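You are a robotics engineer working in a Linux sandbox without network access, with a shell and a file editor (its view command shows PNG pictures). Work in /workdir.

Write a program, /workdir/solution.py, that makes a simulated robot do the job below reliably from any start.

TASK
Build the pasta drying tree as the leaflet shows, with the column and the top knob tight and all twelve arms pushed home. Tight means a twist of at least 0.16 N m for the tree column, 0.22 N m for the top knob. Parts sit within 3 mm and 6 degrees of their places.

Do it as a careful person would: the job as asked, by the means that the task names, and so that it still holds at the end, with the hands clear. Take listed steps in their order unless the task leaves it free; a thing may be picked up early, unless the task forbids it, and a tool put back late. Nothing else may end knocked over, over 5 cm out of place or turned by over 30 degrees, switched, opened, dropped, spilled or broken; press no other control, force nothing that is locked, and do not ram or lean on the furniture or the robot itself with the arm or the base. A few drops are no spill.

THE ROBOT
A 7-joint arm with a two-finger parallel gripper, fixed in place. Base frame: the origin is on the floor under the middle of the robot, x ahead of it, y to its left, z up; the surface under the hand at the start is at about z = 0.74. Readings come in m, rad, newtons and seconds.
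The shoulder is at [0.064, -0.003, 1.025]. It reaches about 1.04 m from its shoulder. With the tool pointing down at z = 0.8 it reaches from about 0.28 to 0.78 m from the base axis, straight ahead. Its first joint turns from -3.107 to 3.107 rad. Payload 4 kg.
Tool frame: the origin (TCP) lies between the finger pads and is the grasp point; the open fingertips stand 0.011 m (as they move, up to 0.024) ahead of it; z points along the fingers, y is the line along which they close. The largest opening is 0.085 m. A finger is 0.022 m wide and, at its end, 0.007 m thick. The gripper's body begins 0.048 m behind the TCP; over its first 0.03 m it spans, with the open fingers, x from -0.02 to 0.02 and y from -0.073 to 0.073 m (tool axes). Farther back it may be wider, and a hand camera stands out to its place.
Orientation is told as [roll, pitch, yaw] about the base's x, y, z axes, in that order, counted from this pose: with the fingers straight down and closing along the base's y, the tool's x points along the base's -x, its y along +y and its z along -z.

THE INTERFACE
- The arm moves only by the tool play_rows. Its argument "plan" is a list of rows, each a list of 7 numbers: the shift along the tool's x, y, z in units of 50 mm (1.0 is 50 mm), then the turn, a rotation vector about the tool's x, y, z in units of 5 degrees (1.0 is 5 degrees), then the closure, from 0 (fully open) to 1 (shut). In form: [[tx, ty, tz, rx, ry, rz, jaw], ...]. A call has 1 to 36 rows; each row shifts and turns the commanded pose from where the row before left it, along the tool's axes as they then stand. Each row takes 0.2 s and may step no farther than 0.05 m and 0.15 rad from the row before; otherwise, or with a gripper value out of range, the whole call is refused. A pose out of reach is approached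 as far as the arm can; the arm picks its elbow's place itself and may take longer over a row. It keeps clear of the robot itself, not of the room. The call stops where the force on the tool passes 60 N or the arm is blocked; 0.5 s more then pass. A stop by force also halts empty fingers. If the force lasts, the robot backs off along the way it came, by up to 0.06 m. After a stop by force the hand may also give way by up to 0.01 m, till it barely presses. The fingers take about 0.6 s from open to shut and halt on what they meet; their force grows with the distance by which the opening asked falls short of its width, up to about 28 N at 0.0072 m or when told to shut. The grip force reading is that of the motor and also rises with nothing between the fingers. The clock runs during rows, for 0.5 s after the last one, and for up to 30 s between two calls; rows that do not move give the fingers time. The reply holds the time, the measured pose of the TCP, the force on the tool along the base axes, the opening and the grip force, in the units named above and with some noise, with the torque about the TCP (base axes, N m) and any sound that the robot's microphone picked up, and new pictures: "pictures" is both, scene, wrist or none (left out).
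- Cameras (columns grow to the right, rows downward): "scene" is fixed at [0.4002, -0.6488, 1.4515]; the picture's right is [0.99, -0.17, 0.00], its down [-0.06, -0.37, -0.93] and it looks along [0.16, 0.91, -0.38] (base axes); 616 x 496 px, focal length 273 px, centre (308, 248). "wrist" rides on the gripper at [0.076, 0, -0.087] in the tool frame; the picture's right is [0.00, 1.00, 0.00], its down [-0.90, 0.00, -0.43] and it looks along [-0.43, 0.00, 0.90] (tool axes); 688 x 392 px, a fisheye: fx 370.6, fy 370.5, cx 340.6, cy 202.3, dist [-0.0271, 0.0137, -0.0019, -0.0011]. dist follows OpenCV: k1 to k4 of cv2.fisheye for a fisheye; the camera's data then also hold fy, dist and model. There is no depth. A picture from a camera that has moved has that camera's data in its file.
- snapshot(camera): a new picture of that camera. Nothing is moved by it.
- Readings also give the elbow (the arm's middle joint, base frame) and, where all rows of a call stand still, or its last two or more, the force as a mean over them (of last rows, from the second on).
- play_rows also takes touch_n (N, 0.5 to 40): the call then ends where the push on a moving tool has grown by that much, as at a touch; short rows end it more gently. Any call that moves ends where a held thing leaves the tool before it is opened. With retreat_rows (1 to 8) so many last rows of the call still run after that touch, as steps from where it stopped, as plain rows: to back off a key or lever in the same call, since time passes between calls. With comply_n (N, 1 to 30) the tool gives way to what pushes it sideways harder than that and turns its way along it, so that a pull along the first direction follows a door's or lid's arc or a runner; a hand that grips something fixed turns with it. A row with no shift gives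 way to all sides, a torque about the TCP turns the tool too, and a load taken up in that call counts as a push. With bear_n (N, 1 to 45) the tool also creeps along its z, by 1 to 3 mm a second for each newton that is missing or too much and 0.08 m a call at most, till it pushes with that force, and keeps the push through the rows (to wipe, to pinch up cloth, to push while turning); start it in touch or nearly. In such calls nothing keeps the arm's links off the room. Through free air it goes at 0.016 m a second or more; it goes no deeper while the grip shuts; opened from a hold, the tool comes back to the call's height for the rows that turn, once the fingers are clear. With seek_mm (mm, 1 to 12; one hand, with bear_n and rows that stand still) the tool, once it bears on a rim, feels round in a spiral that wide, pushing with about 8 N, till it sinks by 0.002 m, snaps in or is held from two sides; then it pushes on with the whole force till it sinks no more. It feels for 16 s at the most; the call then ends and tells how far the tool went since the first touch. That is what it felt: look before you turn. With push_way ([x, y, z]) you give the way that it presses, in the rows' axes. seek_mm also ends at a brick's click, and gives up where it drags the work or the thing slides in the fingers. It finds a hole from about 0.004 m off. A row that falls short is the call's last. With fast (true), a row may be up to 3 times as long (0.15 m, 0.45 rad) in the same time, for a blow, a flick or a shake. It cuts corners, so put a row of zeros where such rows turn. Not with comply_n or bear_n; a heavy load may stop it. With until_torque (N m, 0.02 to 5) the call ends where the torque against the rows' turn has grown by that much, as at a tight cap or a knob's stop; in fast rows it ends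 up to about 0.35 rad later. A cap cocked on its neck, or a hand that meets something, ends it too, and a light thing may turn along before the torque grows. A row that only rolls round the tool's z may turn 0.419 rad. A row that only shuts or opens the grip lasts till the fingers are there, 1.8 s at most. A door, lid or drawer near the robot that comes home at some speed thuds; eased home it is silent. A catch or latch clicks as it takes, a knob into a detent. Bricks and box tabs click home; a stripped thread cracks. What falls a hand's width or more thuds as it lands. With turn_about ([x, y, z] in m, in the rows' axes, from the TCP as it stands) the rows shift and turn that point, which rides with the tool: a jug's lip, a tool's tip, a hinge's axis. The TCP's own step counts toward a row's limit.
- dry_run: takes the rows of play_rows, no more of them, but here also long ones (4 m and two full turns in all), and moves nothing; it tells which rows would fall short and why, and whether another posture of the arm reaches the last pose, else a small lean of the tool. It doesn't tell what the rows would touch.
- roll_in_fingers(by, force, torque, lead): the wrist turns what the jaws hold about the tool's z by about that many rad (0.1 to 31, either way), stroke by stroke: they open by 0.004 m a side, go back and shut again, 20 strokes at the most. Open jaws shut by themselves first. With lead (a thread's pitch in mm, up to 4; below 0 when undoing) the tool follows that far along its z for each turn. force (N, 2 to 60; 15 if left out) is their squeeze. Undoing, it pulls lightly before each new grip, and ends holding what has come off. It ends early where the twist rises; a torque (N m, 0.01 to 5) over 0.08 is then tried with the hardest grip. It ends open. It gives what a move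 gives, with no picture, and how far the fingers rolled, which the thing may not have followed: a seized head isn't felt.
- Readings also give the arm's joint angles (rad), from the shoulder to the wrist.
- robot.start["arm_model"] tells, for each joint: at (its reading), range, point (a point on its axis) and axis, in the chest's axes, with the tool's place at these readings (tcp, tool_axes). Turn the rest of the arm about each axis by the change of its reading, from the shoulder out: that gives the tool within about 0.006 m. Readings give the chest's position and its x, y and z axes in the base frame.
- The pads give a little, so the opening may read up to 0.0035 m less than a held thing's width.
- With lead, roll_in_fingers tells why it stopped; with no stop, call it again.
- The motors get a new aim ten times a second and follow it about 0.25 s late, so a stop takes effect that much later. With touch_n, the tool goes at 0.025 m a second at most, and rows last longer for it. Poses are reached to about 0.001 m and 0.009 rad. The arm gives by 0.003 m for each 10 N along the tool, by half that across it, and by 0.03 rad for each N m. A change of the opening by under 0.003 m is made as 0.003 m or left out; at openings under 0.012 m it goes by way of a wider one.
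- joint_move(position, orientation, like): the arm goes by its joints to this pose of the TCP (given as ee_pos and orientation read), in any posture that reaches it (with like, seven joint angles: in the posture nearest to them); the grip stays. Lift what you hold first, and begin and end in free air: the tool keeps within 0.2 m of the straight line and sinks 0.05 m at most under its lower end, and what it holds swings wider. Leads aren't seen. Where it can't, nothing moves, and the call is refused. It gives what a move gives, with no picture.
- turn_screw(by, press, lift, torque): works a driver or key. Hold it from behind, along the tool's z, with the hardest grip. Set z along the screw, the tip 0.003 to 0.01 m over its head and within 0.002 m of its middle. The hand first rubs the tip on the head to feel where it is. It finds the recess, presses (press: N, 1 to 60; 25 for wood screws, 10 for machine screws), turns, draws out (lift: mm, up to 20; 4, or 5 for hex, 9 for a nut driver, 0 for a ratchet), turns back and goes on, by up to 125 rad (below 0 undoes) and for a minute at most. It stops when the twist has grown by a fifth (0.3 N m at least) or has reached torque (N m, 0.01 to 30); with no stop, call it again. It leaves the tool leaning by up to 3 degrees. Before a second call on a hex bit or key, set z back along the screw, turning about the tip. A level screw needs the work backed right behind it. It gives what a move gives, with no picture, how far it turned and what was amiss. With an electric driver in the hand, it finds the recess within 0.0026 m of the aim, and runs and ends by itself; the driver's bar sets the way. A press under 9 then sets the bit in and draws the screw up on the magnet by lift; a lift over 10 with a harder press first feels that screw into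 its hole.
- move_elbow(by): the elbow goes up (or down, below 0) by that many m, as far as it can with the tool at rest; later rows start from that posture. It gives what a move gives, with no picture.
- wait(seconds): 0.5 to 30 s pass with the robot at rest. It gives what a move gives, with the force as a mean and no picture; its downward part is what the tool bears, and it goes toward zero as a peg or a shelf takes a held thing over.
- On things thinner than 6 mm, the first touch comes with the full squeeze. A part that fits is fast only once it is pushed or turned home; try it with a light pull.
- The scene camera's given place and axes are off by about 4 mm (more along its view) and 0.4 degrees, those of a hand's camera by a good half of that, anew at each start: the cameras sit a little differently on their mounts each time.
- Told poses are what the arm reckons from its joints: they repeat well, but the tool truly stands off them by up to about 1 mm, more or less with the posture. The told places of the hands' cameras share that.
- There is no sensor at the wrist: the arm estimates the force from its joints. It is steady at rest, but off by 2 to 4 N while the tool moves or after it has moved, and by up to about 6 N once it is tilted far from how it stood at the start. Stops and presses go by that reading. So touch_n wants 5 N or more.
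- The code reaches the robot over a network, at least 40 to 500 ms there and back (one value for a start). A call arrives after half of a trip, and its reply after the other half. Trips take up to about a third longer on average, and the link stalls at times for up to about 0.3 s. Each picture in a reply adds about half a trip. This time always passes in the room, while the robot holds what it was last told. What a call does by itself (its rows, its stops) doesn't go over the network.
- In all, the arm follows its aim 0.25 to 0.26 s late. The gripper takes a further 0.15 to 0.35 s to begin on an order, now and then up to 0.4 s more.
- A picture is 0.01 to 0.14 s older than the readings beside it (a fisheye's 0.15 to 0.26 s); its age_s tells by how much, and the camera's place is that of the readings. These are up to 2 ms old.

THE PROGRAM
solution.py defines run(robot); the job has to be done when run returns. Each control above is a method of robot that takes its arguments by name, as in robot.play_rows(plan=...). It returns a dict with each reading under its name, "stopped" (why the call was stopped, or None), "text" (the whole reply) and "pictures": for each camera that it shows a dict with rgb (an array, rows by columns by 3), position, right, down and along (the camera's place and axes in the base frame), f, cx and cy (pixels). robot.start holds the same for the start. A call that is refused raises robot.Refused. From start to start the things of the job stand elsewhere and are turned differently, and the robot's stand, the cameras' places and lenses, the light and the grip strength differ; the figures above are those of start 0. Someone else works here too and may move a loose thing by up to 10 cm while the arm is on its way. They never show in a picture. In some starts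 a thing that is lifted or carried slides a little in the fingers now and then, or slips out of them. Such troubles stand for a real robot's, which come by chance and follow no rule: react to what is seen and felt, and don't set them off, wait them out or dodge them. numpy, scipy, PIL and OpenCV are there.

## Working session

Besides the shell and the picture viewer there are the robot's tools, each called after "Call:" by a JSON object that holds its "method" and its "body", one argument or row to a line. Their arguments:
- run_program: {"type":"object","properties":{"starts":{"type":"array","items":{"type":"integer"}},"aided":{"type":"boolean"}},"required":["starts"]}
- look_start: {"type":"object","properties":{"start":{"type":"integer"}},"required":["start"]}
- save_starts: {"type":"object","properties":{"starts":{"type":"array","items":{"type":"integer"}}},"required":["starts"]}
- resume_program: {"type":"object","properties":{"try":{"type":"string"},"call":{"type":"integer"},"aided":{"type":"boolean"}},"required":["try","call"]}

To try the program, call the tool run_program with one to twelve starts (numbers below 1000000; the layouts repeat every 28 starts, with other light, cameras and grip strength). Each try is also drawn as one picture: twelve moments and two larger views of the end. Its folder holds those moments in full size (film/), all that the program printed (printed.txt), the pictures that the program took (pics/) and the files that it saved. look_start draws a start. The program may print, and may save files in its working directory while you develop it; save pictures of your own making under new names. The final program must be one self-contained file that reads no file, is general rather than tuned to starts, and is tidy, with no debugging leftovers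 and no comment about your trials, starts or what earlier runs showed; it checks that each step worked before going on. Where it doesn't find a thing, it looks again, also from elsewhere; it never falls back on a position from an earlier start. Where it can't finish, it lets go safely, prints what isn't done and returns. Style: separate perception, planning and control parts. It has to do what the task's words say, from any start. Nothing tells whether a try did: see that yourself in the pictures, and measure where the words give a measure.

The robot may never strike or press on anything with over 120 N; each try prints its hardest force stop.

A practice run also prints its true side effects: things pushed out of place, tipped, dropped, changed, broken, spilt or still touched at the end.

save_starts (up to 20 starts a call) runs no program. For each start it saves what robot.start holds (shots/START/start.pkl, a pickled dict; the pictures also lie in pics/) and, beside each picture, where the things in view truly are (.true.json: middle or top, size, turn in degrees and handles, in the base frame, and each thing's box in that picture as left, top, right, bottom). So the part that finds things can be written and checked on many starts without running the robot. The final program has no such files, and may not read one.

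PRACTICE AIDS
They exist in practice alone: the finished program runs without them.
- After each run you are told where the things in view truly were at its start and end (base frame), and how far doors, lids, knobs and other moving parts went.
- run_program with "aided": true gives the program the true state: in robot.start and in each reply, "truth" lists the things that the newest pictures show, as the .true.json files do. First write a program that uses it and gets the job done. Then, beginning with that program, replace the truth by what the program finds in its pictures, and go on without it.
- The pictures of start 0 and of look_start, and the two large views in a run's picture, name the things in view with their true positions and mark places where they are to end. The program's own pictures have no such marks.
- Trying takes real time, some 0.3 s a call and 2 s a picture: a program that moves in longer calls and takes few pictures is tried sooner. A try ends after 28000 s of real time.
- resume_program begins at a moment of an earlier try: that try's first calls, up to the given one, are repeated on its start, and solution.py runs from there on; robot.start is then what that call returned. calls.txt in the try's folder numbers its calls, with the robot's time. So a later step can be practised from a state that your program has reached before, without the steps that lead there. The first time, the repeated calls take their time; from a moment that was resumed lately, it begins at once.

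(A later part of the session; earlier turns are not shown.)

```bash
cd /workdir; cat src/90*.py src/30*.py
```

```text
# ======================================================================================
# The job
# ======================================================================================

class Job:
    """The steps of the leaflet. Each can be begun again after trouble."""

    LEVELS = ("bottom", "middle", "top")
    ATTEMPTS, YAW_TOLERANCE, TORQUE_MARGIN = 7, np.radians(3), 1.35

    def __init__(self, robot):
        self.arm = Arm(robot)
        self.scene = Scene(self.arm.kin.shoulder)
        self.planner = GraspPlanner(self.arm.kin, self.scene)
        self.eyes = Eyes(self.arm, self.scene, self.planner)
        self.hands = Hands(self.arm, self.eyes)
        self.left = list(self.steps())

    def steps(self):
        yield "looking over the table", self.eyes.survey
        yield "setting the column on its stud", self.set_column
        yield "screwing the column tight", self.screw_column
        for level, name in enumerate(self.LEVELS):
            yield f"fitting the {name} hub", functools.partial(self.fit_hub, level)
            yield f"fitting the {name} spacer", functools.partial(self.fit_spacer, level)
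        yield "staggering the hubs", self.stagger_hubs
        yield "setting the knob on the rod", self.set_knob
        yield "screwing the knob tight", self.screw_knob
        yield "making room at the arms", self.free_arms
        for (level, name), count in itertools.product(enumerate(self.LEVELS), range(1, 5)):
            yield f"fitting arm {count} of the {name} hub", functools.partial(self.fit_arms, level, count)
        yield "checking that all arms are home", self.check_arms

    def work(self):
        """Does the steps in their order, up to one that keeps failing."""
        while self.left and self.persist(*self.left[0]):
            del self.left[0]

    def persist(self, name, step):
        trace("STEP", name)
        trouble = None
        for attempt in range(self.ATTEMPTS):
            try:
                if trouble and self.scene.base:
                    self.recover(trouble, thorough=attempt > 1 and attempt % 2 == 0)
                step()
                return True
            except Trouble as error:
                trouble = error
                print(f"Trouble while {name}: {trouble}.")
                trace("TROUBLE", trouble)
        return False

    def recover(self, trouble, thorough):
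        """Looks over the table again if something is not in its place, and gives up a bad grip."""
        if thorough or isinstance(trouble, Lost):
            self.eyes.take_stock(self.eyes.sweep())
        if self.arm.held and (thorough or isinstance(trouble, BadGrip)):
            self.hands.put_aside()

    def stand_clear(self):
        """Puts down what is still held and takes the hand up and away from the tree."""
        arm = self.arm
        with contextlib.suppress(Trouble):
            if arm.held:
                self.hands.put_aside()
        with contextlib.suppress(Trouble):
            if self.scene.base and arm.pose.p[2] < stack_height(3) + 0.07:
                self.eyes.look_down_on(self.scene.on_axis(stack_height(3)), wrap(arm.posture()[5]), 0.25)

    def rod(self):
        return Part(ROD, upright(self.scene.on_axis(stack_height(0))))

    def set_column(self):
        if not self.scene.built(COLUMN):
            self.hands.mount(COLUMN, self.scene.base, TABLE_Z + BASE.length - FREE_DROP)
        self.eyes.confirm(self.scene.built(COLUMN)[0])

    def screw_column(self):
        holds = [grasp(COLUMN, lean, -0.009, 0.07) for lean in (0.85, 0.7, 1.1)]
        self.screw_tight(self.scene.built(COLUMN)[0], TABLE_Z + BASE_HEIGHT, COLUMN_TORQUE + 0.06,
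                         grasp(ROD, 0.0, 0.0, COLUMN.length - 0.035), ROD, holds, 0.9)

    def screw_tight(self, part, seat, torque, top_hold, top, holds, stroke):
        """Spins a part down by its top, which is of the kind top, and tightens it with one of the holds."""
        for _ in range(4):
            turns_left = (part.pose.p[2] - seat) / THREAD_PITCH
            self.hands.spin_down(part, top_hold, top, 2 * np.pi * turns_left + 8)
            part.pose = upright(self.scene.on_axis(seat))
            if self.hands.tighten(part, holds, self.TORQUE_MARGIN * torque, stroke):
                self.eyes.check_tree()
                return
        raise Trouble(f"the {part.kind.name} does not get tight")

    def fit_hub(self, level):
        hubs = self.scene.built(HUB)
        if len(hubs) == level:
            yaw = bearing(hubs[-1].pose.R[:, 0]) + HUB_STAGGER if hubs else self.planner.first_hub_yaw()
            self.hands.mount(HUB, self.rod(), stack_height(level), yaw)
        hub = self.scene.built(HUB)[level]
        self.eyes.confirm(hub)
        if (turn := self.eyes.hole_turn(hub, [self.eyes.latest])) is not None:
            self.eyes.turn_hubs({hub: turn})

    def fit_spacer(self, level):
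        if len(self.scene.built(SPACER)) == level:
            self.hands.mount(SPACER, self.rod(), stack_height(level) + HUB.length)
        self.eyes.confirm(self.scene.built(SPACER)[level])

    def stagger_hubs(self):
        """Turns the upper hubs until each stands 30 degrees on from the one below."""
        hubs = self.scene.built(HUB)
        for _ in range(6):
            if not self.eyes.check_tree():
                raise Trouble("the holes of a hub are not seen")
            yaws = np.array([bearing(hub.pose.R[:, 0]) for hub in hubs])
            errors = wrap(yaws - yaws[0] - HUB_STAGGER * np.arange(3), np.pi / 2)
            if np.ptp(errors) < self.YAW_TOLERANCE:
                return
            wrong = 1 if abs(errors[1]) > self.YAW_TOLERANCE / 2 else 2
            self.hands.turn_hub(hubs[wrong], -errors[wrong])
        raise Trouble("the hubs do not stay staggered")

    def set_knob(self):
        if not self.scene.built(KNOB):
            self.hands.mount(KNOB, self.rod(), stack_height(0) + ROD.length - FREE_DROP)
        self.eyes.confirm(self.scene.built(KNOB)[0])

    def screw_knob(self):
        hold = grasp(KNOB, 0.0, 0.0, KNOB_CENTRE - 0.012)
        self.screw_tight(self.scene.built(KNOB)[0], stack_height(3), KNOB_TORQUE, hold, KNOB, [hold], 1.4)

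    def free_arms(self):
        """Pushes out the arms that lie cornered, while the tree is still slim; what fails is left for later."""
        for _ in range(3):
            cornered = [arm for arm in self.scene.of_kind(ARM) if self.planner.cornered(arm)]
            if not cornered:
                break
            try:
                self.hands.shove(max(cornered, key=self.scene.trust))
            except Trouble as trouble:
                print(f"Trouble while making room at an arm: {trouble}.")
                trace("TROUBLE", trouble)
                self.eyes.take_stock(self.eyes.sweep())

    def fit_arms(self, level, count):
        hub = self.scene.built(HUB)[level]
        while len(self.scene.arms_of(hub)) < count:
            self.hands.plug_in(hub)
            for _ in range(2):
                if standing_out := self.scene.standing_out(2 * PROTRUSION):
                    self.hands.push_home(standing_out[0])

    def check_arms(self):
        """Looks at all arms; fits those that are missing and pushes home those that stand out."""
        for _ in range(KIT[ARM]):
            self.eyes.inspect_arms()
            if standing_out := self.scene.standing_out(PROTRUSION):
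                self.hands.push_home(standing_out[0])
            elif len(self.scene.built(ARM)) == KIT[ARM]:
                return
            for level in range(3):
                self.fit_arms(level, 4)
        raise Trouble("not all arms stay home")


def run(robot):
    job = Job(robot)
    try:
        job.work()
    finally:
        job.stand_clear()
        print("Not done: " + "; ".join(name for name, _ in job.left) + "." if job.left else "The tree is built.")
# ======================================================================================
# Perception: finding things on the table
# ======================================================================================

class TopView:
    """The colour maps of several views, laid on level grids over an upright box."""

    def __init__(self, views, area, cell):
        self.views, self.area, self.cell = views, area, cell
        xs, ys = (np.arange(-half, half, cell) for half in area.half[:2])
        self.places = area.pose.world(np.stack([*np.meshgrid(xs, ys), np.zeros((len(ys), len(xs)))], -1))
        self.lookups = {}

    def lookup(self, z):
        """For each view: its pixel for each cell, whether it shows it, and from how far aside."""
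        if z not in self.lookups:
            pts = np.dstack([self.places[..., :2], np.full(self.places.shape[:2], z)])
            self.lookups[z] = []
            for view in self.views:
                pixels, eye = view.project(pts), view.pose.p
                shown = view.read("usable", pixels) > 0.99
                self.lookups[z].append((pixels, shown, (level_distance(pts, eye) / (eye[2] - z)).astype(np.float32)))
        return self.lookups[z]

    def layer(self, name, z, spread=0.3):
        """A map at height z; a small spread prefers the views that look straight down."""
        total, weight = 0.0, 1e-9
        for view, (pixels, shown, aside) in zip(self.views, self.lookup(z)):
            share = shown * (aside < 1.8) / (1 + (aside / spread) ** 4)
            total, weight = total + share * view.read(name, pixels), weight + share
        return (total / weight).astype(np.float32)

    def cells(self, length):
        return max(1, int(round(length / self.cell)))

    def ring_mean(self, layer, inner, outer):
        steps = np.arange(-self.cells(outer), self.cells(outer) + 1) * self.cell
        radius = np.hypot(*np.meshgrid(steps, steps))
        kernel = ((radius >= inner) & (radius <= outer)).astype(np.float32)
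        return cv2.filter2D(layer, -1, kernel / kernel.sum())

    def box_mean(self, layer, length, width, along=0.0, across=0.0):
        """Means over boxes whose length runs along the rows, so far off each cell."""
        mean = cv2.blur(layer, (self.cells(length) | 1, self.cells(width) | 1))
        return np.roll(mean, (-round(across / self.cell), -round(along / self.cell)), (0, 1))

    def best_turn(self, layer, measure, turns):
        """For each cell the best score of measure over the turns, and the bearing of that turn."""
        size = layer.shape[::-1]
        best, best_turn = np.full(layer.shape, -9, np.float32), np.zeros(layer.shape)
        for turn in turns:
            canvas = np.abs(about(2, turn)[:2, :2]) @ size + self.cells(0.06)
            warp = cv2.getRotationMatrix2D((size[0] / 2, size[1] / 2), np.degrees(turn), 1)
            warp[:, 2] += (canvas - size) / 2
            score = measure(cv2.warpAffine(layer, warp, tuple(canvas.astype(int))))
            score = cv2.warpAffine(score, warp, size, flags=cv2.INTER_LINEAR | cv2.WARP_INVERSE_MAP)
            best_turn[score > best] = turn
            best = np.maximum(best, score)
        return best, best_turn + bearing(self.area.pose.R[:, 0])

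    def rectangles(self, layer, length, width, step):
        """For each cell how well a rectangle round it is filled and its rim is empty, and its bearing."""
        def filled(turned):
            sides = sum(self.box_mean(turned, length, 0.015, across=s * (width / 2 + 0.008)) for s in (-1, 1))
            ends = sum(self.box_mean(turned, 0.015, width, along=s * (length / 2 + 0.008)) for s in (-1, 1))
            return self.box_mean(turned, length, width) - 0.08 * (sides + ends)

        return self.best_turn(layer, filled, np.radians(np.arange(0, 180, step)))

    def peaks(self, score, least, apart):
        """Cells of the local maxima, best first."""
        top = (score >= least) & (score == ndimage.maximum_filter(score, self.cells(2 * apart) | 1))
        chosen = []
        for cell in sorted(zip(*np.nonzero(top)), key=lambda c: -score[c]):
            if all(level_distance(self.places[cell], self.places[other]) > apart for other in chosen):
                chosen.append(cell)
        return chosen


def table_points(views, shoulder):
    """The places round the robot at which the views show bare table."""
    top = TopView(views, Box(upright(at_height(shoulder, TABLE_Z)), np.array([1.2, 1.2, 0])), 0.006)
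    bare = ndimage.binary_opening(top.layer("table", TABLE_Z) > 0.5, iterations=2)
    return top.places[bare]


def find_table(views, shoulder):
    """The table top as a flat box whose x points away from the robot."""
    pts = table_points(views, shoulder) - at_height(shoulder, TABLE_Z)
    if len(pts) < 3000:
        raise Trouble("the table was not found")
    bins = np.arange(-1.5, 1.5, 0.006)

    def counts(angle):
        return ndimage.gaussian_filter1d(np.histogram(pts @ heading(angle), bins)[0].astype(float), 1)

    angles = bearing(pts.mean(0)) + np.radians(np.arange(-45, 45, 0.5))
    yaw = max(angles, key=lambda angle: np.diff(counts(angle)).max())
    spans = [bins[:-1][c > 0.25 * c.max()][[0, -1]] + (0, 0.006) for c in (counts(yaw), counts(yaw + np.pi / 2))]
    frame = upright(at_height(shoulder, TABLE_Z), yaw)
    return Box(upright(frame.world([*np.mean(spans, 1), 0]), yaw), np.array([*np.ptp(spans, axis=1) / 2, 0]))


def find_leaflet(views, table):
    """The leaning board as a thin box whose x points away from its printed face, or None."""
    top = TopView(views, table, 0.004)

    def bottom_edge(white):
        behind = top.box_mean(white, 0.02, LEAFLET_WIDTH - 0.02, along=0.012)
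        before = top.box_mean(white, 0.012, LEAFLET_WIDTH - 0.02, along=-0.008)
        beside = sum(top.box_mean(white, 0.012, 0.03, 0.008, side * (LEAFLET_WIDTH / 2 + 0.02)) for side in (-1, 1))
        return behind - before - 0.1 * beside

    score, yaw = top.best_turn(top.layer("white", TABLE_Z + 0.003), bottom_edge, np.radians(np.arange(-60, 61, 1.5)))
    for cell in top.peaks(score, 0.4, 0.2):
        foot = Pose(top.places[cell], about(2, yaw[cell]) @ about(1, LEAFLET_LEAN))
        half = np.array([0.004, LEAFLET_WIDTH / 2 + 0.01, LEAFLET_HEIGHT / 2 + 0.005])
        return Box(foot @ upright((0.002, 0, LEAFLET_HEIGHT / 2)), half)
    return None


def find_racks(views, table):
    """The footprints of the racks as flat boxes whose x runs along the rails."""
    top = TopView(views, table, 0.003)
    score, yaw = top.rectangles(top.layer("wood", TABLE_Z + 0.012), RACK_LENGTH, RACK_WIDTH, 1.5)
    return [Box(upright(top.places[cell], yaw[cell]), np.array([RACK_LENGTH / 2, RACK_WIDTH / 2, 0]))
            for cell in top.peaks(score, 0.65, 0.14)]


class Finder:
    """Finds the parts that stand or lie on the table in some views."""

    def __init__(self, views, scene):
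        self.views, self.scene = [view.without(scene.screens()) for view in views], scene
        self.top = TopView(self.views, Box(scene.table.pose, scene.table.half + 0.04), 0.002)
        self.on_table = scene.table.covers(self.top.places)
        self.off_racks = np.ones_like(self.on_table)
        for rack in scene.racks:
            self.off_racks &= ~rack.covers(self.top.places, 0.005)

    def near_views(self, part):
        """The few views that show the most of a part from nearest by."""
        shares = [(view.shows(part.core()).mean(), view) for view in self.views]
        shares.sort(key=lambda pair: np.linalg.norm(pair[1].pose.p - part.middle) / (0.5 + pair[0]))
        return [view for share, view in shares if share > 0.3][:3]

    def confirmed(self, guesses, ways, least):
        """The guesses that fit edges."""
        parts = [fitted_lengthwise(guess, ways, views) for guess in guesses if (views := self.near_views(guess))]
        return self.distinct([part for part in parts if part.support >= least])

    @staticmethod
    def distinct(parts):
        """The parts, best first, without those that lie over or under a better one."""
        kept = []
        for part in sorted(parts, key=lambda p: -p.support):
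            gaps = [np.sort(k.distance(part.core() * (1, 1, 0) + k.middle[2] * UP))[2] for k in kept]
            if min(gaps, default=1) > 0.001:
                kept.append(part)
        return kept

    def standing(self, kind, least=0.6):
        top = self.top
        if kind is COLUMN:
            wood = np.mean([top.layer("wood", TABLE_Z + z, 1.5) for z in (0.01, 0.06, 0.11)], 0)
            score = top.ring_mean(wood, 0, 0.012) * self.off_racks - 0.3 * top.ring_mean(wood, 0.035, 0.05)
        else:
            layer = top.layer(kind.colour, TABLE_Z + 0.7 * kind.profile[-1][0])
            score = top.ring_mean(layer, 0.006, 0.9 * kind.radius) - top.ring_mean(layer, kind.radius + 0.005, kind.radius + 0.011)
        cells = top.peaks(score * self.on_table, 0.45, kind.radius)[:8]
        guesses = [Part(kind, upright(at_height(top.places[cell], TABLE_Z))) for cell in cells]
        return self.confirmed(guesses, lambda _: sliding(0.006), least)

    def strays(self, kind):
        """Parts that have fallen: they may lie on their side, lean on something, or stand on a rack or the base."""
        top, width = self.top, 2 * np.median([radius for _, radius in kind.profile])
        score, yaw = top.rectangles(top.layer(kind.colour, TABLE_Z + width / 2), kind.profile[-1][0], width, 6)
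        cells = top.peaks(score * self.on_table * (self.off_racks | (kind.colour != "wood")), 0.45, width)[:5]
        raised, tipped = [], []
        for cell in cells:
            ground = self.scene.ground(top.places[cell])
            raised += [Part(kind, upright(ground))]
            tipped += [lying(kind, ground, yaw[cell] + k * np.pi / 4) for k in range(4 if kind.reversible else 8)]
        tipped = self.confirmed(raised + tipped, lambda part: floating(part, (0.006, 0.006, 0.003), 0.12), 0.55)
        return (self.confirmed(raised, lambda _: sliding(0.006), 0.6)
                + [replace(part, support=part.support - (0.2 if part.standing else 0.07)) for part in tipped])

    def all_of(self, kind, wanted):
        if kind is ARM:
            return self.arms()
        parts = self.standing(kind)
        sure = sum(part.support > (0.8 if kind.colour == "wood" else 0.95) for part in parts)
        return parts if sure >= wanted else self.distinct(parts + self.strays(kind))

    def arms(self):
        top, guesses = self.top, []

        def bar(lit):
            centre = top.box_mean(lit, 0.006, 0.006)
            flanks = np.maximum(np.roll(lit, top.cells(0.008), 0), np.roll(lit, -top.cells(0.008), 0))
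            ridge = ramp((centre - top.box_mean(flanks, 0.006, 0.002)) / (centre + 30), 0.0, 0.14).astype(np.float32)
            beyond = sum(top.box_mean(ridge, 0.01, 0.002, along=s * (ARM.length / 2 + 0.008)) for s in (-1, 1))
            return top.box_mean(ridge, ARM.length - 0.004, 0.002) - 0.08 * beyond

        for height, where in ((ARM.radius, self.on_table), (RACK_HEIGHT, ~self.off_racks)):
            score, yaw = top.best_turn(top.layer("lit wood", TABLE_Z + height), bar, np.radians(np.arange(0, 180, 3)))
            for cell in top.peaks(score * where, 0.45, 0.009)[:40]:
                guesses += self.resting(top.places[cell], yaw[cell])
        arms = self.confirmed([arm for arm in guesses if not self.scene.is_rail(arm)],
                              lambda arm: floating(arm, (0.006, 0.006, 0.003), 0.04), 0.4)
        arms = [laid_down(arm, views) for arm in arms if arm.middle[2] > TABLE_Z and (views := self.near_views(arm))]
        return [arm for arm in arms if not self.scene.is_rail(arm) and self.scene.table.covers(arm.middle, -0.012)]

    def resting(self, middle, yaw):
        """Guesses of how an arm seen at this place rests: on the table, on a rack, or across its edge."""
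        ends = middle + np.outer((-1, 1), ARM.length / 2 * heading(yaw))
        spots = np.linspace(*ends, 9)
        raised = np.any([rack.covers(spots, 0.008) for rack in self.scene.racks] + [self.scene.on_base(spots)], 0)
        low, plate, high = ARM.radius, ARM.radius + RACK_FLOOR, RACK_HEIGHT
        heights = [(low, low)]
        if any(rack.covers(middle) and np.abs(rack.pose.local(ends)[:, 1]).max() < RAIL_OFFSET - low
               for rack in self.scene.racks):
            heights = [(plate, plate)]
        elif raised[:4].any() and raised[5:].any():
            heights = [(high, high), (plate, plate), (plate, high + 0.006), (high + 0.006, plate)]
        elif raised.any():
            heights += [(low, h)[::1 if raised[5:].any() else -1] for h in (plate, high + 0.004, high + 0.016)]
        pairs = [ends * (1, 1, 0) + np.outer(TABLE_Z + np.array(pair), UP) for pair in heights]
        return [Part(ARM, Pose(one, axes_along(other - one))) for one, other in pairs]


@dataclass
class Scene:
    """All that is known about the room: the fixed things, the tree so far and the loose parts."""
    shoulder: np.ndarray
    table: Box = None
    leaflet: Box = None
    racks: list = field(default_factory=list)
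    base: Part = None
    mounted: list = field(default_factory=list)     # support stays 0 until a part has been seen on the tree
    loose: list = field(default_factory=list)
    misses: list = field(default_factory=list)      # where a part was seen but could not be picked up

    def trust(self, part):
        return part.support - 0.25 * sum(np.linalg.norm(miss - part.middle) < 0.012 for miss in self.misses)

    def of_kind(self, kind):
        return [part for part in self.loose if part.kind is kind]

    def built(self, *kinds):
        return [part for part in self.mounted if part.kind in kinds]

    def arms_of(self, hub):
        return [arm for arm in self.built(ARM) if abs(arm.pose.p[2] - hub.middle[2]) < HUB.length / 2]

    def free_holes(self, hub):
        arms = self.arms_of(hub)
        return [hole for hole in hole_poses(hub.pose) if all(arm.pose.axis @ hole.axis < 0.7 for arm in arms)]

    def protrusion(self, arm):
        """How much further out a mounted arm ends than one that is home."""
        return level_distance(arm.reversed().p, self.base.pose.p) - HOLE_BOTTOM - ARM.length

    def standing_out(self, allowed):
        """The mounted arms that stand out by more than is allowed, the worst first."""
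        return sorted((arm for arm in self.built(ARM) if self.protrusion(arm) > allowed), key=self.protrusion)[::-1]

    def is_rail(self, arm):
        """Whether what was taken for an arm is the rail of a rack."""
        for rack in self.racks:
            ends = rack.pose.local([arm.pose.p, arm.reversed().p])
            along, across, _ = np.abs(ends.mean(0))
            if abs(across - RAIL_OFFSET) < 0.009 and np.ptp(ends[:, 1]) < 0.025 and along < RACK_LENGTH / 2 + 0.02:
                return True
        return False

    def on_base(self, pts):
        return level_distance(pts, self.base.pose.p) < BASE.radius if self.base else np.zeros(len(pts), bool)

    def ground(self, point):
        """The point under this one on which a part would rest."""
        on_rack = any(rack.covers(point) for rack in self.racks)
        return at_height(point, TABLE_Z + (BASE_HEIGHT if self.on_base(point[None])[0] else RACK_FLOOR * on_rack))

    def on_axis(self, z):
        return at_height(self.base.pose.p, z)

    def move_tree(self, shift=(0.0, 0.0), turn=0.0):
        centre = self.base.pose.p
        for part in [self.base] + self.mounted:
            part.pose = part.pose.turned(centre, turn * UP).shifted(at_height(shift, 0))

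    def screens(self):
        """The tall things, which hide the table behind them; but not the leaflet's foot, where a part may lie."""
        board = [replace(self.leaflet, pose=self.leaflet.pose.advanced(0.025))] if self.leaflet else []
        return self.mounted + self.of_kind(COLUMN) + board

    def woodwork(self):
        """The things that have the colour of an arm."""
        racks = [Box(rack.pose, rack.half + RACK_HEIGHT * UP) for rack in self.racks]
        return racks + [part for part in self.mounted + self.loose if part.kind.colour == ARM.colour]

    def near_edge(self):
        """The drop at the table's edge on the robot's side, as an obstacle for parts."""
        return Wall(self.table.pose.world(-self.table.half * (1, 0, 0)), self.table.pose.R[:, 0])

    def grounds(self):
        """What parts lie on; fingers may come very near to it."""
        floors = [Box(rack.pose, rack.half + RACK_FLOOR * UP) for rack in self.racks]
        return [Wall(TABLE_Z * UP, UP)] + floors

    def fixtures(self):
        """The robot's body, the leaflet, and the walls that may stand past the table's ends and far edge."""
        pose, half = self.table.pose, self.table.half
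        walls = [Wall(pose.world(half * way), -pose.R @ way) for way in np.array([(1, 0, 0), (0, 1, 0), (0, -1, 0)])]
        robot = Box(upright(at_height(self.shoulder, TABLE_Z)), np.array([0.05, 0.05, 0.34]))
        return walls + [robot] + ([self.leaflet] if self.leaflet else [])

    def uprights(self, *without):
        """All obstacles but the grounds and the parts named."""
        rails = [Box(rack.pose @ upright((0, side * RAIL_OFFSET, 0)), np.array([RACK_LENGTH / 2, 0.007, RACK_HEIGHT]))
                 for rack in self.racks for side in (-1, 1)]
        parts = [part for part in [self.base] + self.mounted + self.loose if part and part not in without]
        return self.fixtures() + rails + parts

    def obstacles(self, *without):
        return self.grounds() + self.uprights(*without)
```

```bash
cd /workdir; cat tmp/t_m3.py; cat exp/x_mast.py; cat exp/trace.py; cat tmp/rundbg.py; cat tmp/ed.py
```

```text
from rundbg import *
log=pickle.load(open('/workdir/runs/049_start16/mast.pkl','rb'))
st=pickle.load(open('/workdir/shots/0/start.pkl','rb')); kin=Kinematics(st)
S=kin.shoulder=np.array([0.06,0,1.0248]); M=np.array([-0.055,0.169,0])
print(kin.shoulder,kin.upper,kin.fore,kin.hand)
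def segd(a,b):
    a,b=a[:2],b[:2]; t=np.clip((M[:2]-a)@(b-a)/((b-a)@(b-a)),0,1); return np.linalg.norm(a+t*(b-a)-M[:2])
def swivel(W,E):
    u=unit(W-S); up=unit(UP-u*u[2]); right=np.cross(u,up); e=E-S
    return np.arctan2(e@right,e@up)
if __name__=='__main__':
 for tag,p,R,q,E,stop,text in log:
    E=np.array(E); W=p-kin.hand*R[:,2]
    why=[l[41:110] for l in text.split('\n') if 'out of reach' in l] if 'up' not in tag[0] else ''
    if 'back' in tag[0] and 'up' not in tag[0]: continue
    print(f"{tag[0]:16s}{tag[1][0]:4d} wb{np.degrees(bearing(W-S)):4.0f} psi{np.degrees(swivel(W,E)):4.0f} eb{np.degrees(bearing(E-S)):4.0f} ez{E[2]:.2f} d {segd(S,E)*1e3:3.0f} {segd(E,W)*1e3:3.0f}",np.round(q,2),why or '')
def run(robot):
    import pickle
    arm = Arm(robot); kin = arm.kin; log = []
    print(robot.start["arm_model"])
    def note(tag, stop):
        r = arm.reply
        log.append((tag, arm.pose.p, arm.pose.R, r["joint angles"], r["elbow"], stop, r["text"]))
        pickle.dump(log, open("mast.pkl", "wb"))
    def pose(b, rng, z, lean=0.0, side=np.pi, roll=0.0):
        b = np.radians(b)
        return Pose(at_height(kin.shoulder + rng * heading(b), z), tool_axes(b + side, lean) @ about(2, side + roll))
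    def go(tag, *a, up=False, **k):
        goal = pose(*a, **k)
        stop = arm.play(arm.line(arm.aim, goal, 0.03) + [goal]); arm.settle()
        short = "out of reach" in arm.reply["text"]
        note((tag, a, k), stop or short)
        if up:
            arm.call("move_elbow", by=0.3); arm.settle(); note((tag + " up", a, k), None)
        return stop or short
    def arc(tag, first, last, rng, z, **k):
        done = []
        for b in range(first, last + 1, 5):
            if rng * np.cos(np.radians(b)) + 0.064 < -0.41 or go(tag, b, rng, z, **k): break
            done.append(b)
        for b in done[::-2] + [first]:
            go(tag + " back", b, rng, z, up=True, **k)
    go("in", 75, 0.45, 1.0); go("in", 85, 0.45, 0.83, up=True)
    arc("r45", 85, 160, 0.45, 0.83)
    arc("r35", 85, 160, 0.36, 0.83)
    arc("r52", 85, 160, 0.52, 0.83)
    go("in", 100, 0.5, 0.83); go("in", 118, 0.5, 0.83)
    arc("r62", 118, 160, 0.62, 0.83)
    arc("r72", 118, 160, 0.72, 0.83)
    go("in", 118, 0.5, 0.83); go("in", 100, 0.5, 0.83); go("in", 90, 0.5, 0.83)
    arc("lean in", 90, 160, 0.52, 0.83, lean=0.6)
    go("in", 90, 0.48, 0.83)
    arc("lean right", 90, 160, 0.48, 0.83, lean=0.7, side=-np.pi / 2)
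    go("in", 85, 0.45, 0.83); go("in", 85, 0.45, 1.1)
    arc("high", 85, 160, 0.45, 1.1)
    arc("high near", 85, 160, 0.36, 1.1)


import os, pickle, io, sys, time as _time
np.set_printoptions(precision=4, suppress=True, linewidth=250)
_S = dict(robot=None, calls=0, time=0, truth=None, job=None, cpu=0.0, last=None)
class _P(pickle.Pickler):
    def persistent_id(s, o):
        if isinstance(o, type) and globals().get(o.__name__) is o and o.__module__ == Pose.__module__: return ('c', o.__name__)
        if isinstance(o, Kind) and globals().get(o.name.upper()) is o: return ('c', o.name.upper())
def _state():
    j = _S['job']
    if j is None: return None
    b = io.BytesIO(); e = j.eyes
    _P(b).dump(dict(scene=e.scene, camera=e.camera, kin=e.kin, bearings=e.bearings, held=e.arm.held, aim=e.arm.aim, closure=e.arm.closure, left=len(j.left), sweeps=e.sweeps))
    return b.getvalue()
def trace(*a):
    def f(v):
        if isinstance(v, (float, np.floating)): return f"{v:.2f}"
        if isinstance(v, np.ndarray): return str(np.round(v, 4 if np.abs(v).max() < 1.3 and a[0] in ('refit', 'tree', 'rolled') else 1))
        return str(v)[:600]
    with open('trace.txt', 'a') as o: o.write(f"[{_S['calls']} {_S['time']:.0f}s c{_S['cpu']:.0f}] " + ' '.join(map(f, a)) + '\n')
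    if a[0] in ('STEP', 'TROUBLE'):
        with open('states.pkl', 'ab') as o: pickle.dump((_S['calls'], str(a[1]), _state()), o)
class _Spy:
    def __init__(s, r): s.r = r; s.start = r.start; s.Refused = r.Refused
    def __getattr__(s, n):
        def call(**k):
            before = _state() if k.get('pictures') else None
            if _S['last'] is not None: _S['cpu'] += _time.process_time() - _S['last']
            r = getattr(s.r, n)(**k); _S['calls'] += 1; _S['time'] = r['time']
            if r.get('truth'): _S.setdefault('recent', []).append(r['truth'])
            odd = [l.split(';')[0] for l in r['text'].split('\n') if l.split(':')[0] not in ('time','ee_pos','orientation','force','ft_torque','width','grip_force','joint angles','elbow','chest position','chest axes','truth','mean force','joints allow a turn about the tool\'s z of') and not l.startswith('picture') and l.strip() and not (n == 'roll_in_fingers' and l.split(':')[0] in ('fingers rolled', 'strokes')) and not (n == 'move_elbow' and l.startswith('out of reach')) and 'torque grew' not in l and 'changed by as much' not in l]
            if odd: trace('   !', n, ' | '.join(odd))
            with open('calls.pkl', 'ab') as o:
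                pickle.dump(dict(n=n, i=_S['calls'], k={a: b for a, b in k.items() if a != 'plan'}, rows=len(k.get('plan', ())), r={a: b for a, b in r.items() if a != 'pictures'}, state=before, pic={a: b for a, b in r['pictures']['wrist'].items() if a != 'rgb'} if r.get('pictures') else None), o)
            _S['last'] = _time.process_time()
            return r
        return call
_init = Job.__init__
def _new(self, robot):
    st = None
    if '_RESUME' in globals():
        import base64, zlib
        class _U(pickle.Unpickler):
            def persistent_load(s, pid): return globals()[pid[1]]
        st = _U(io.BytesIO(zlib.decompress(base64.b64decode(_RESUME)))).load()
        Kinematics.__init__ = lambda k, start: k.__dict__.update(st['kin'].__dict__)
    _init(self, robot); _S['job'] = self
    if st:
        self.scene.__dict__.update(st['scene'].__dict__)
        self.eyes.camera, self.eyes.bearings, self.eyes.sweeps = st['camera'], st['bearings'], st['sweeps']
        self.arm.held, self.arm.aim, self.arm.closure = st['held'], st['aim'], st['closure']
        self.left = self.left[-st['left']:][:_STEPS]; _S['calls'] = _CALL
Job.__init__ = _new
_run = run
def run(robot):
    _run(_Spy(robot))
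import sys; sys.path.insert(0,'/workdir/tmp')
import pickle, io, glob
import lib
from lib import *
from dbg import canvas, dots, draw, crop, mont
np.set_printoptions(precision=4,suppress=True,linewidth=200)
class _U(pickle.Unpickler):
    def persistent_load(s,pid): return getattr(lib,pid[1])
def thaw(b): return None if b is None else _U(io.BytesIO(b)).load()
def stream(f):
    out=[]
    try:
        with open(f,'rb') as h:
            while True: out.append(pickle.load(h))
    except (EOFError,FileNotFoundError): pass
    return out
class Run:
    def __init__(s,name):
        s.dir=sorted(glob.glob(f'/workdir/runs/{name}*'))[0]
        s.calls={c['i']:c for c in stream(s.dir+'/calls.pkl')}
        s.states=stream(s.dir+'/states.pkl')
        s.pics=[i for i,c in s.calls.items() if c['pic']]
        s.files=dict(zip(s.pics,sorted(glob.glob(s.dir+'/pics/*_wrist.png'),key=lambda f:int(f.split('/')[-1].split('_')[0]))[1:]))
    def pose(s,i):
        r=s.calls[i]['r']; return Pose(np.array(r['ee_pos']),Rotation.from_euler('xyz',r['orientation']).as_matrix()@TOOL_DOWN)
    def state(s,i):
        c=s.calls.get(i)
        if c and c.get('state'): return thaw(c['state'])
        return thaw([b for k,_,b in s.states if k<=i][-1])
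    def picture(s,i):
        p=dict(s.calls[i]['pic']); p['rgb']=cv2.imread(s.files[i])[...,::-1].copy(); return p
    def view(s,i,camera=None):
        return View(camera or s.state(i)['camera'],s.picture(i),s.calls[i]['r']['width'])
    def truth(s,i,name=''):
        return [t for t in s.calls[i]['r'].get('truth',[]) if name in t['name']]
    def arm(s,i):
        st=s.state(i); a=Arm.__new__(Arm); a.kin=st['kin']; a.closure=st['closure']; a.read(s.calls[i]['r']); a.aim=a.pose; return a
def sub(path, old, new, count=1):
    path='/workdir/src/'+path if '/' not in path else path
    s=open(path).read(); assert old in s, (path, old); open(path,'w').write(s.replace(old,new,count))
def between(path, a, b, new):
    path='/workdir/src/'+path if '/' not in path else path
    s=open(path).read(); i=s.index(a); j=s.index(b,i) if b else len(s); open(path,'w').write(s[:i]+new+s[j:])
```

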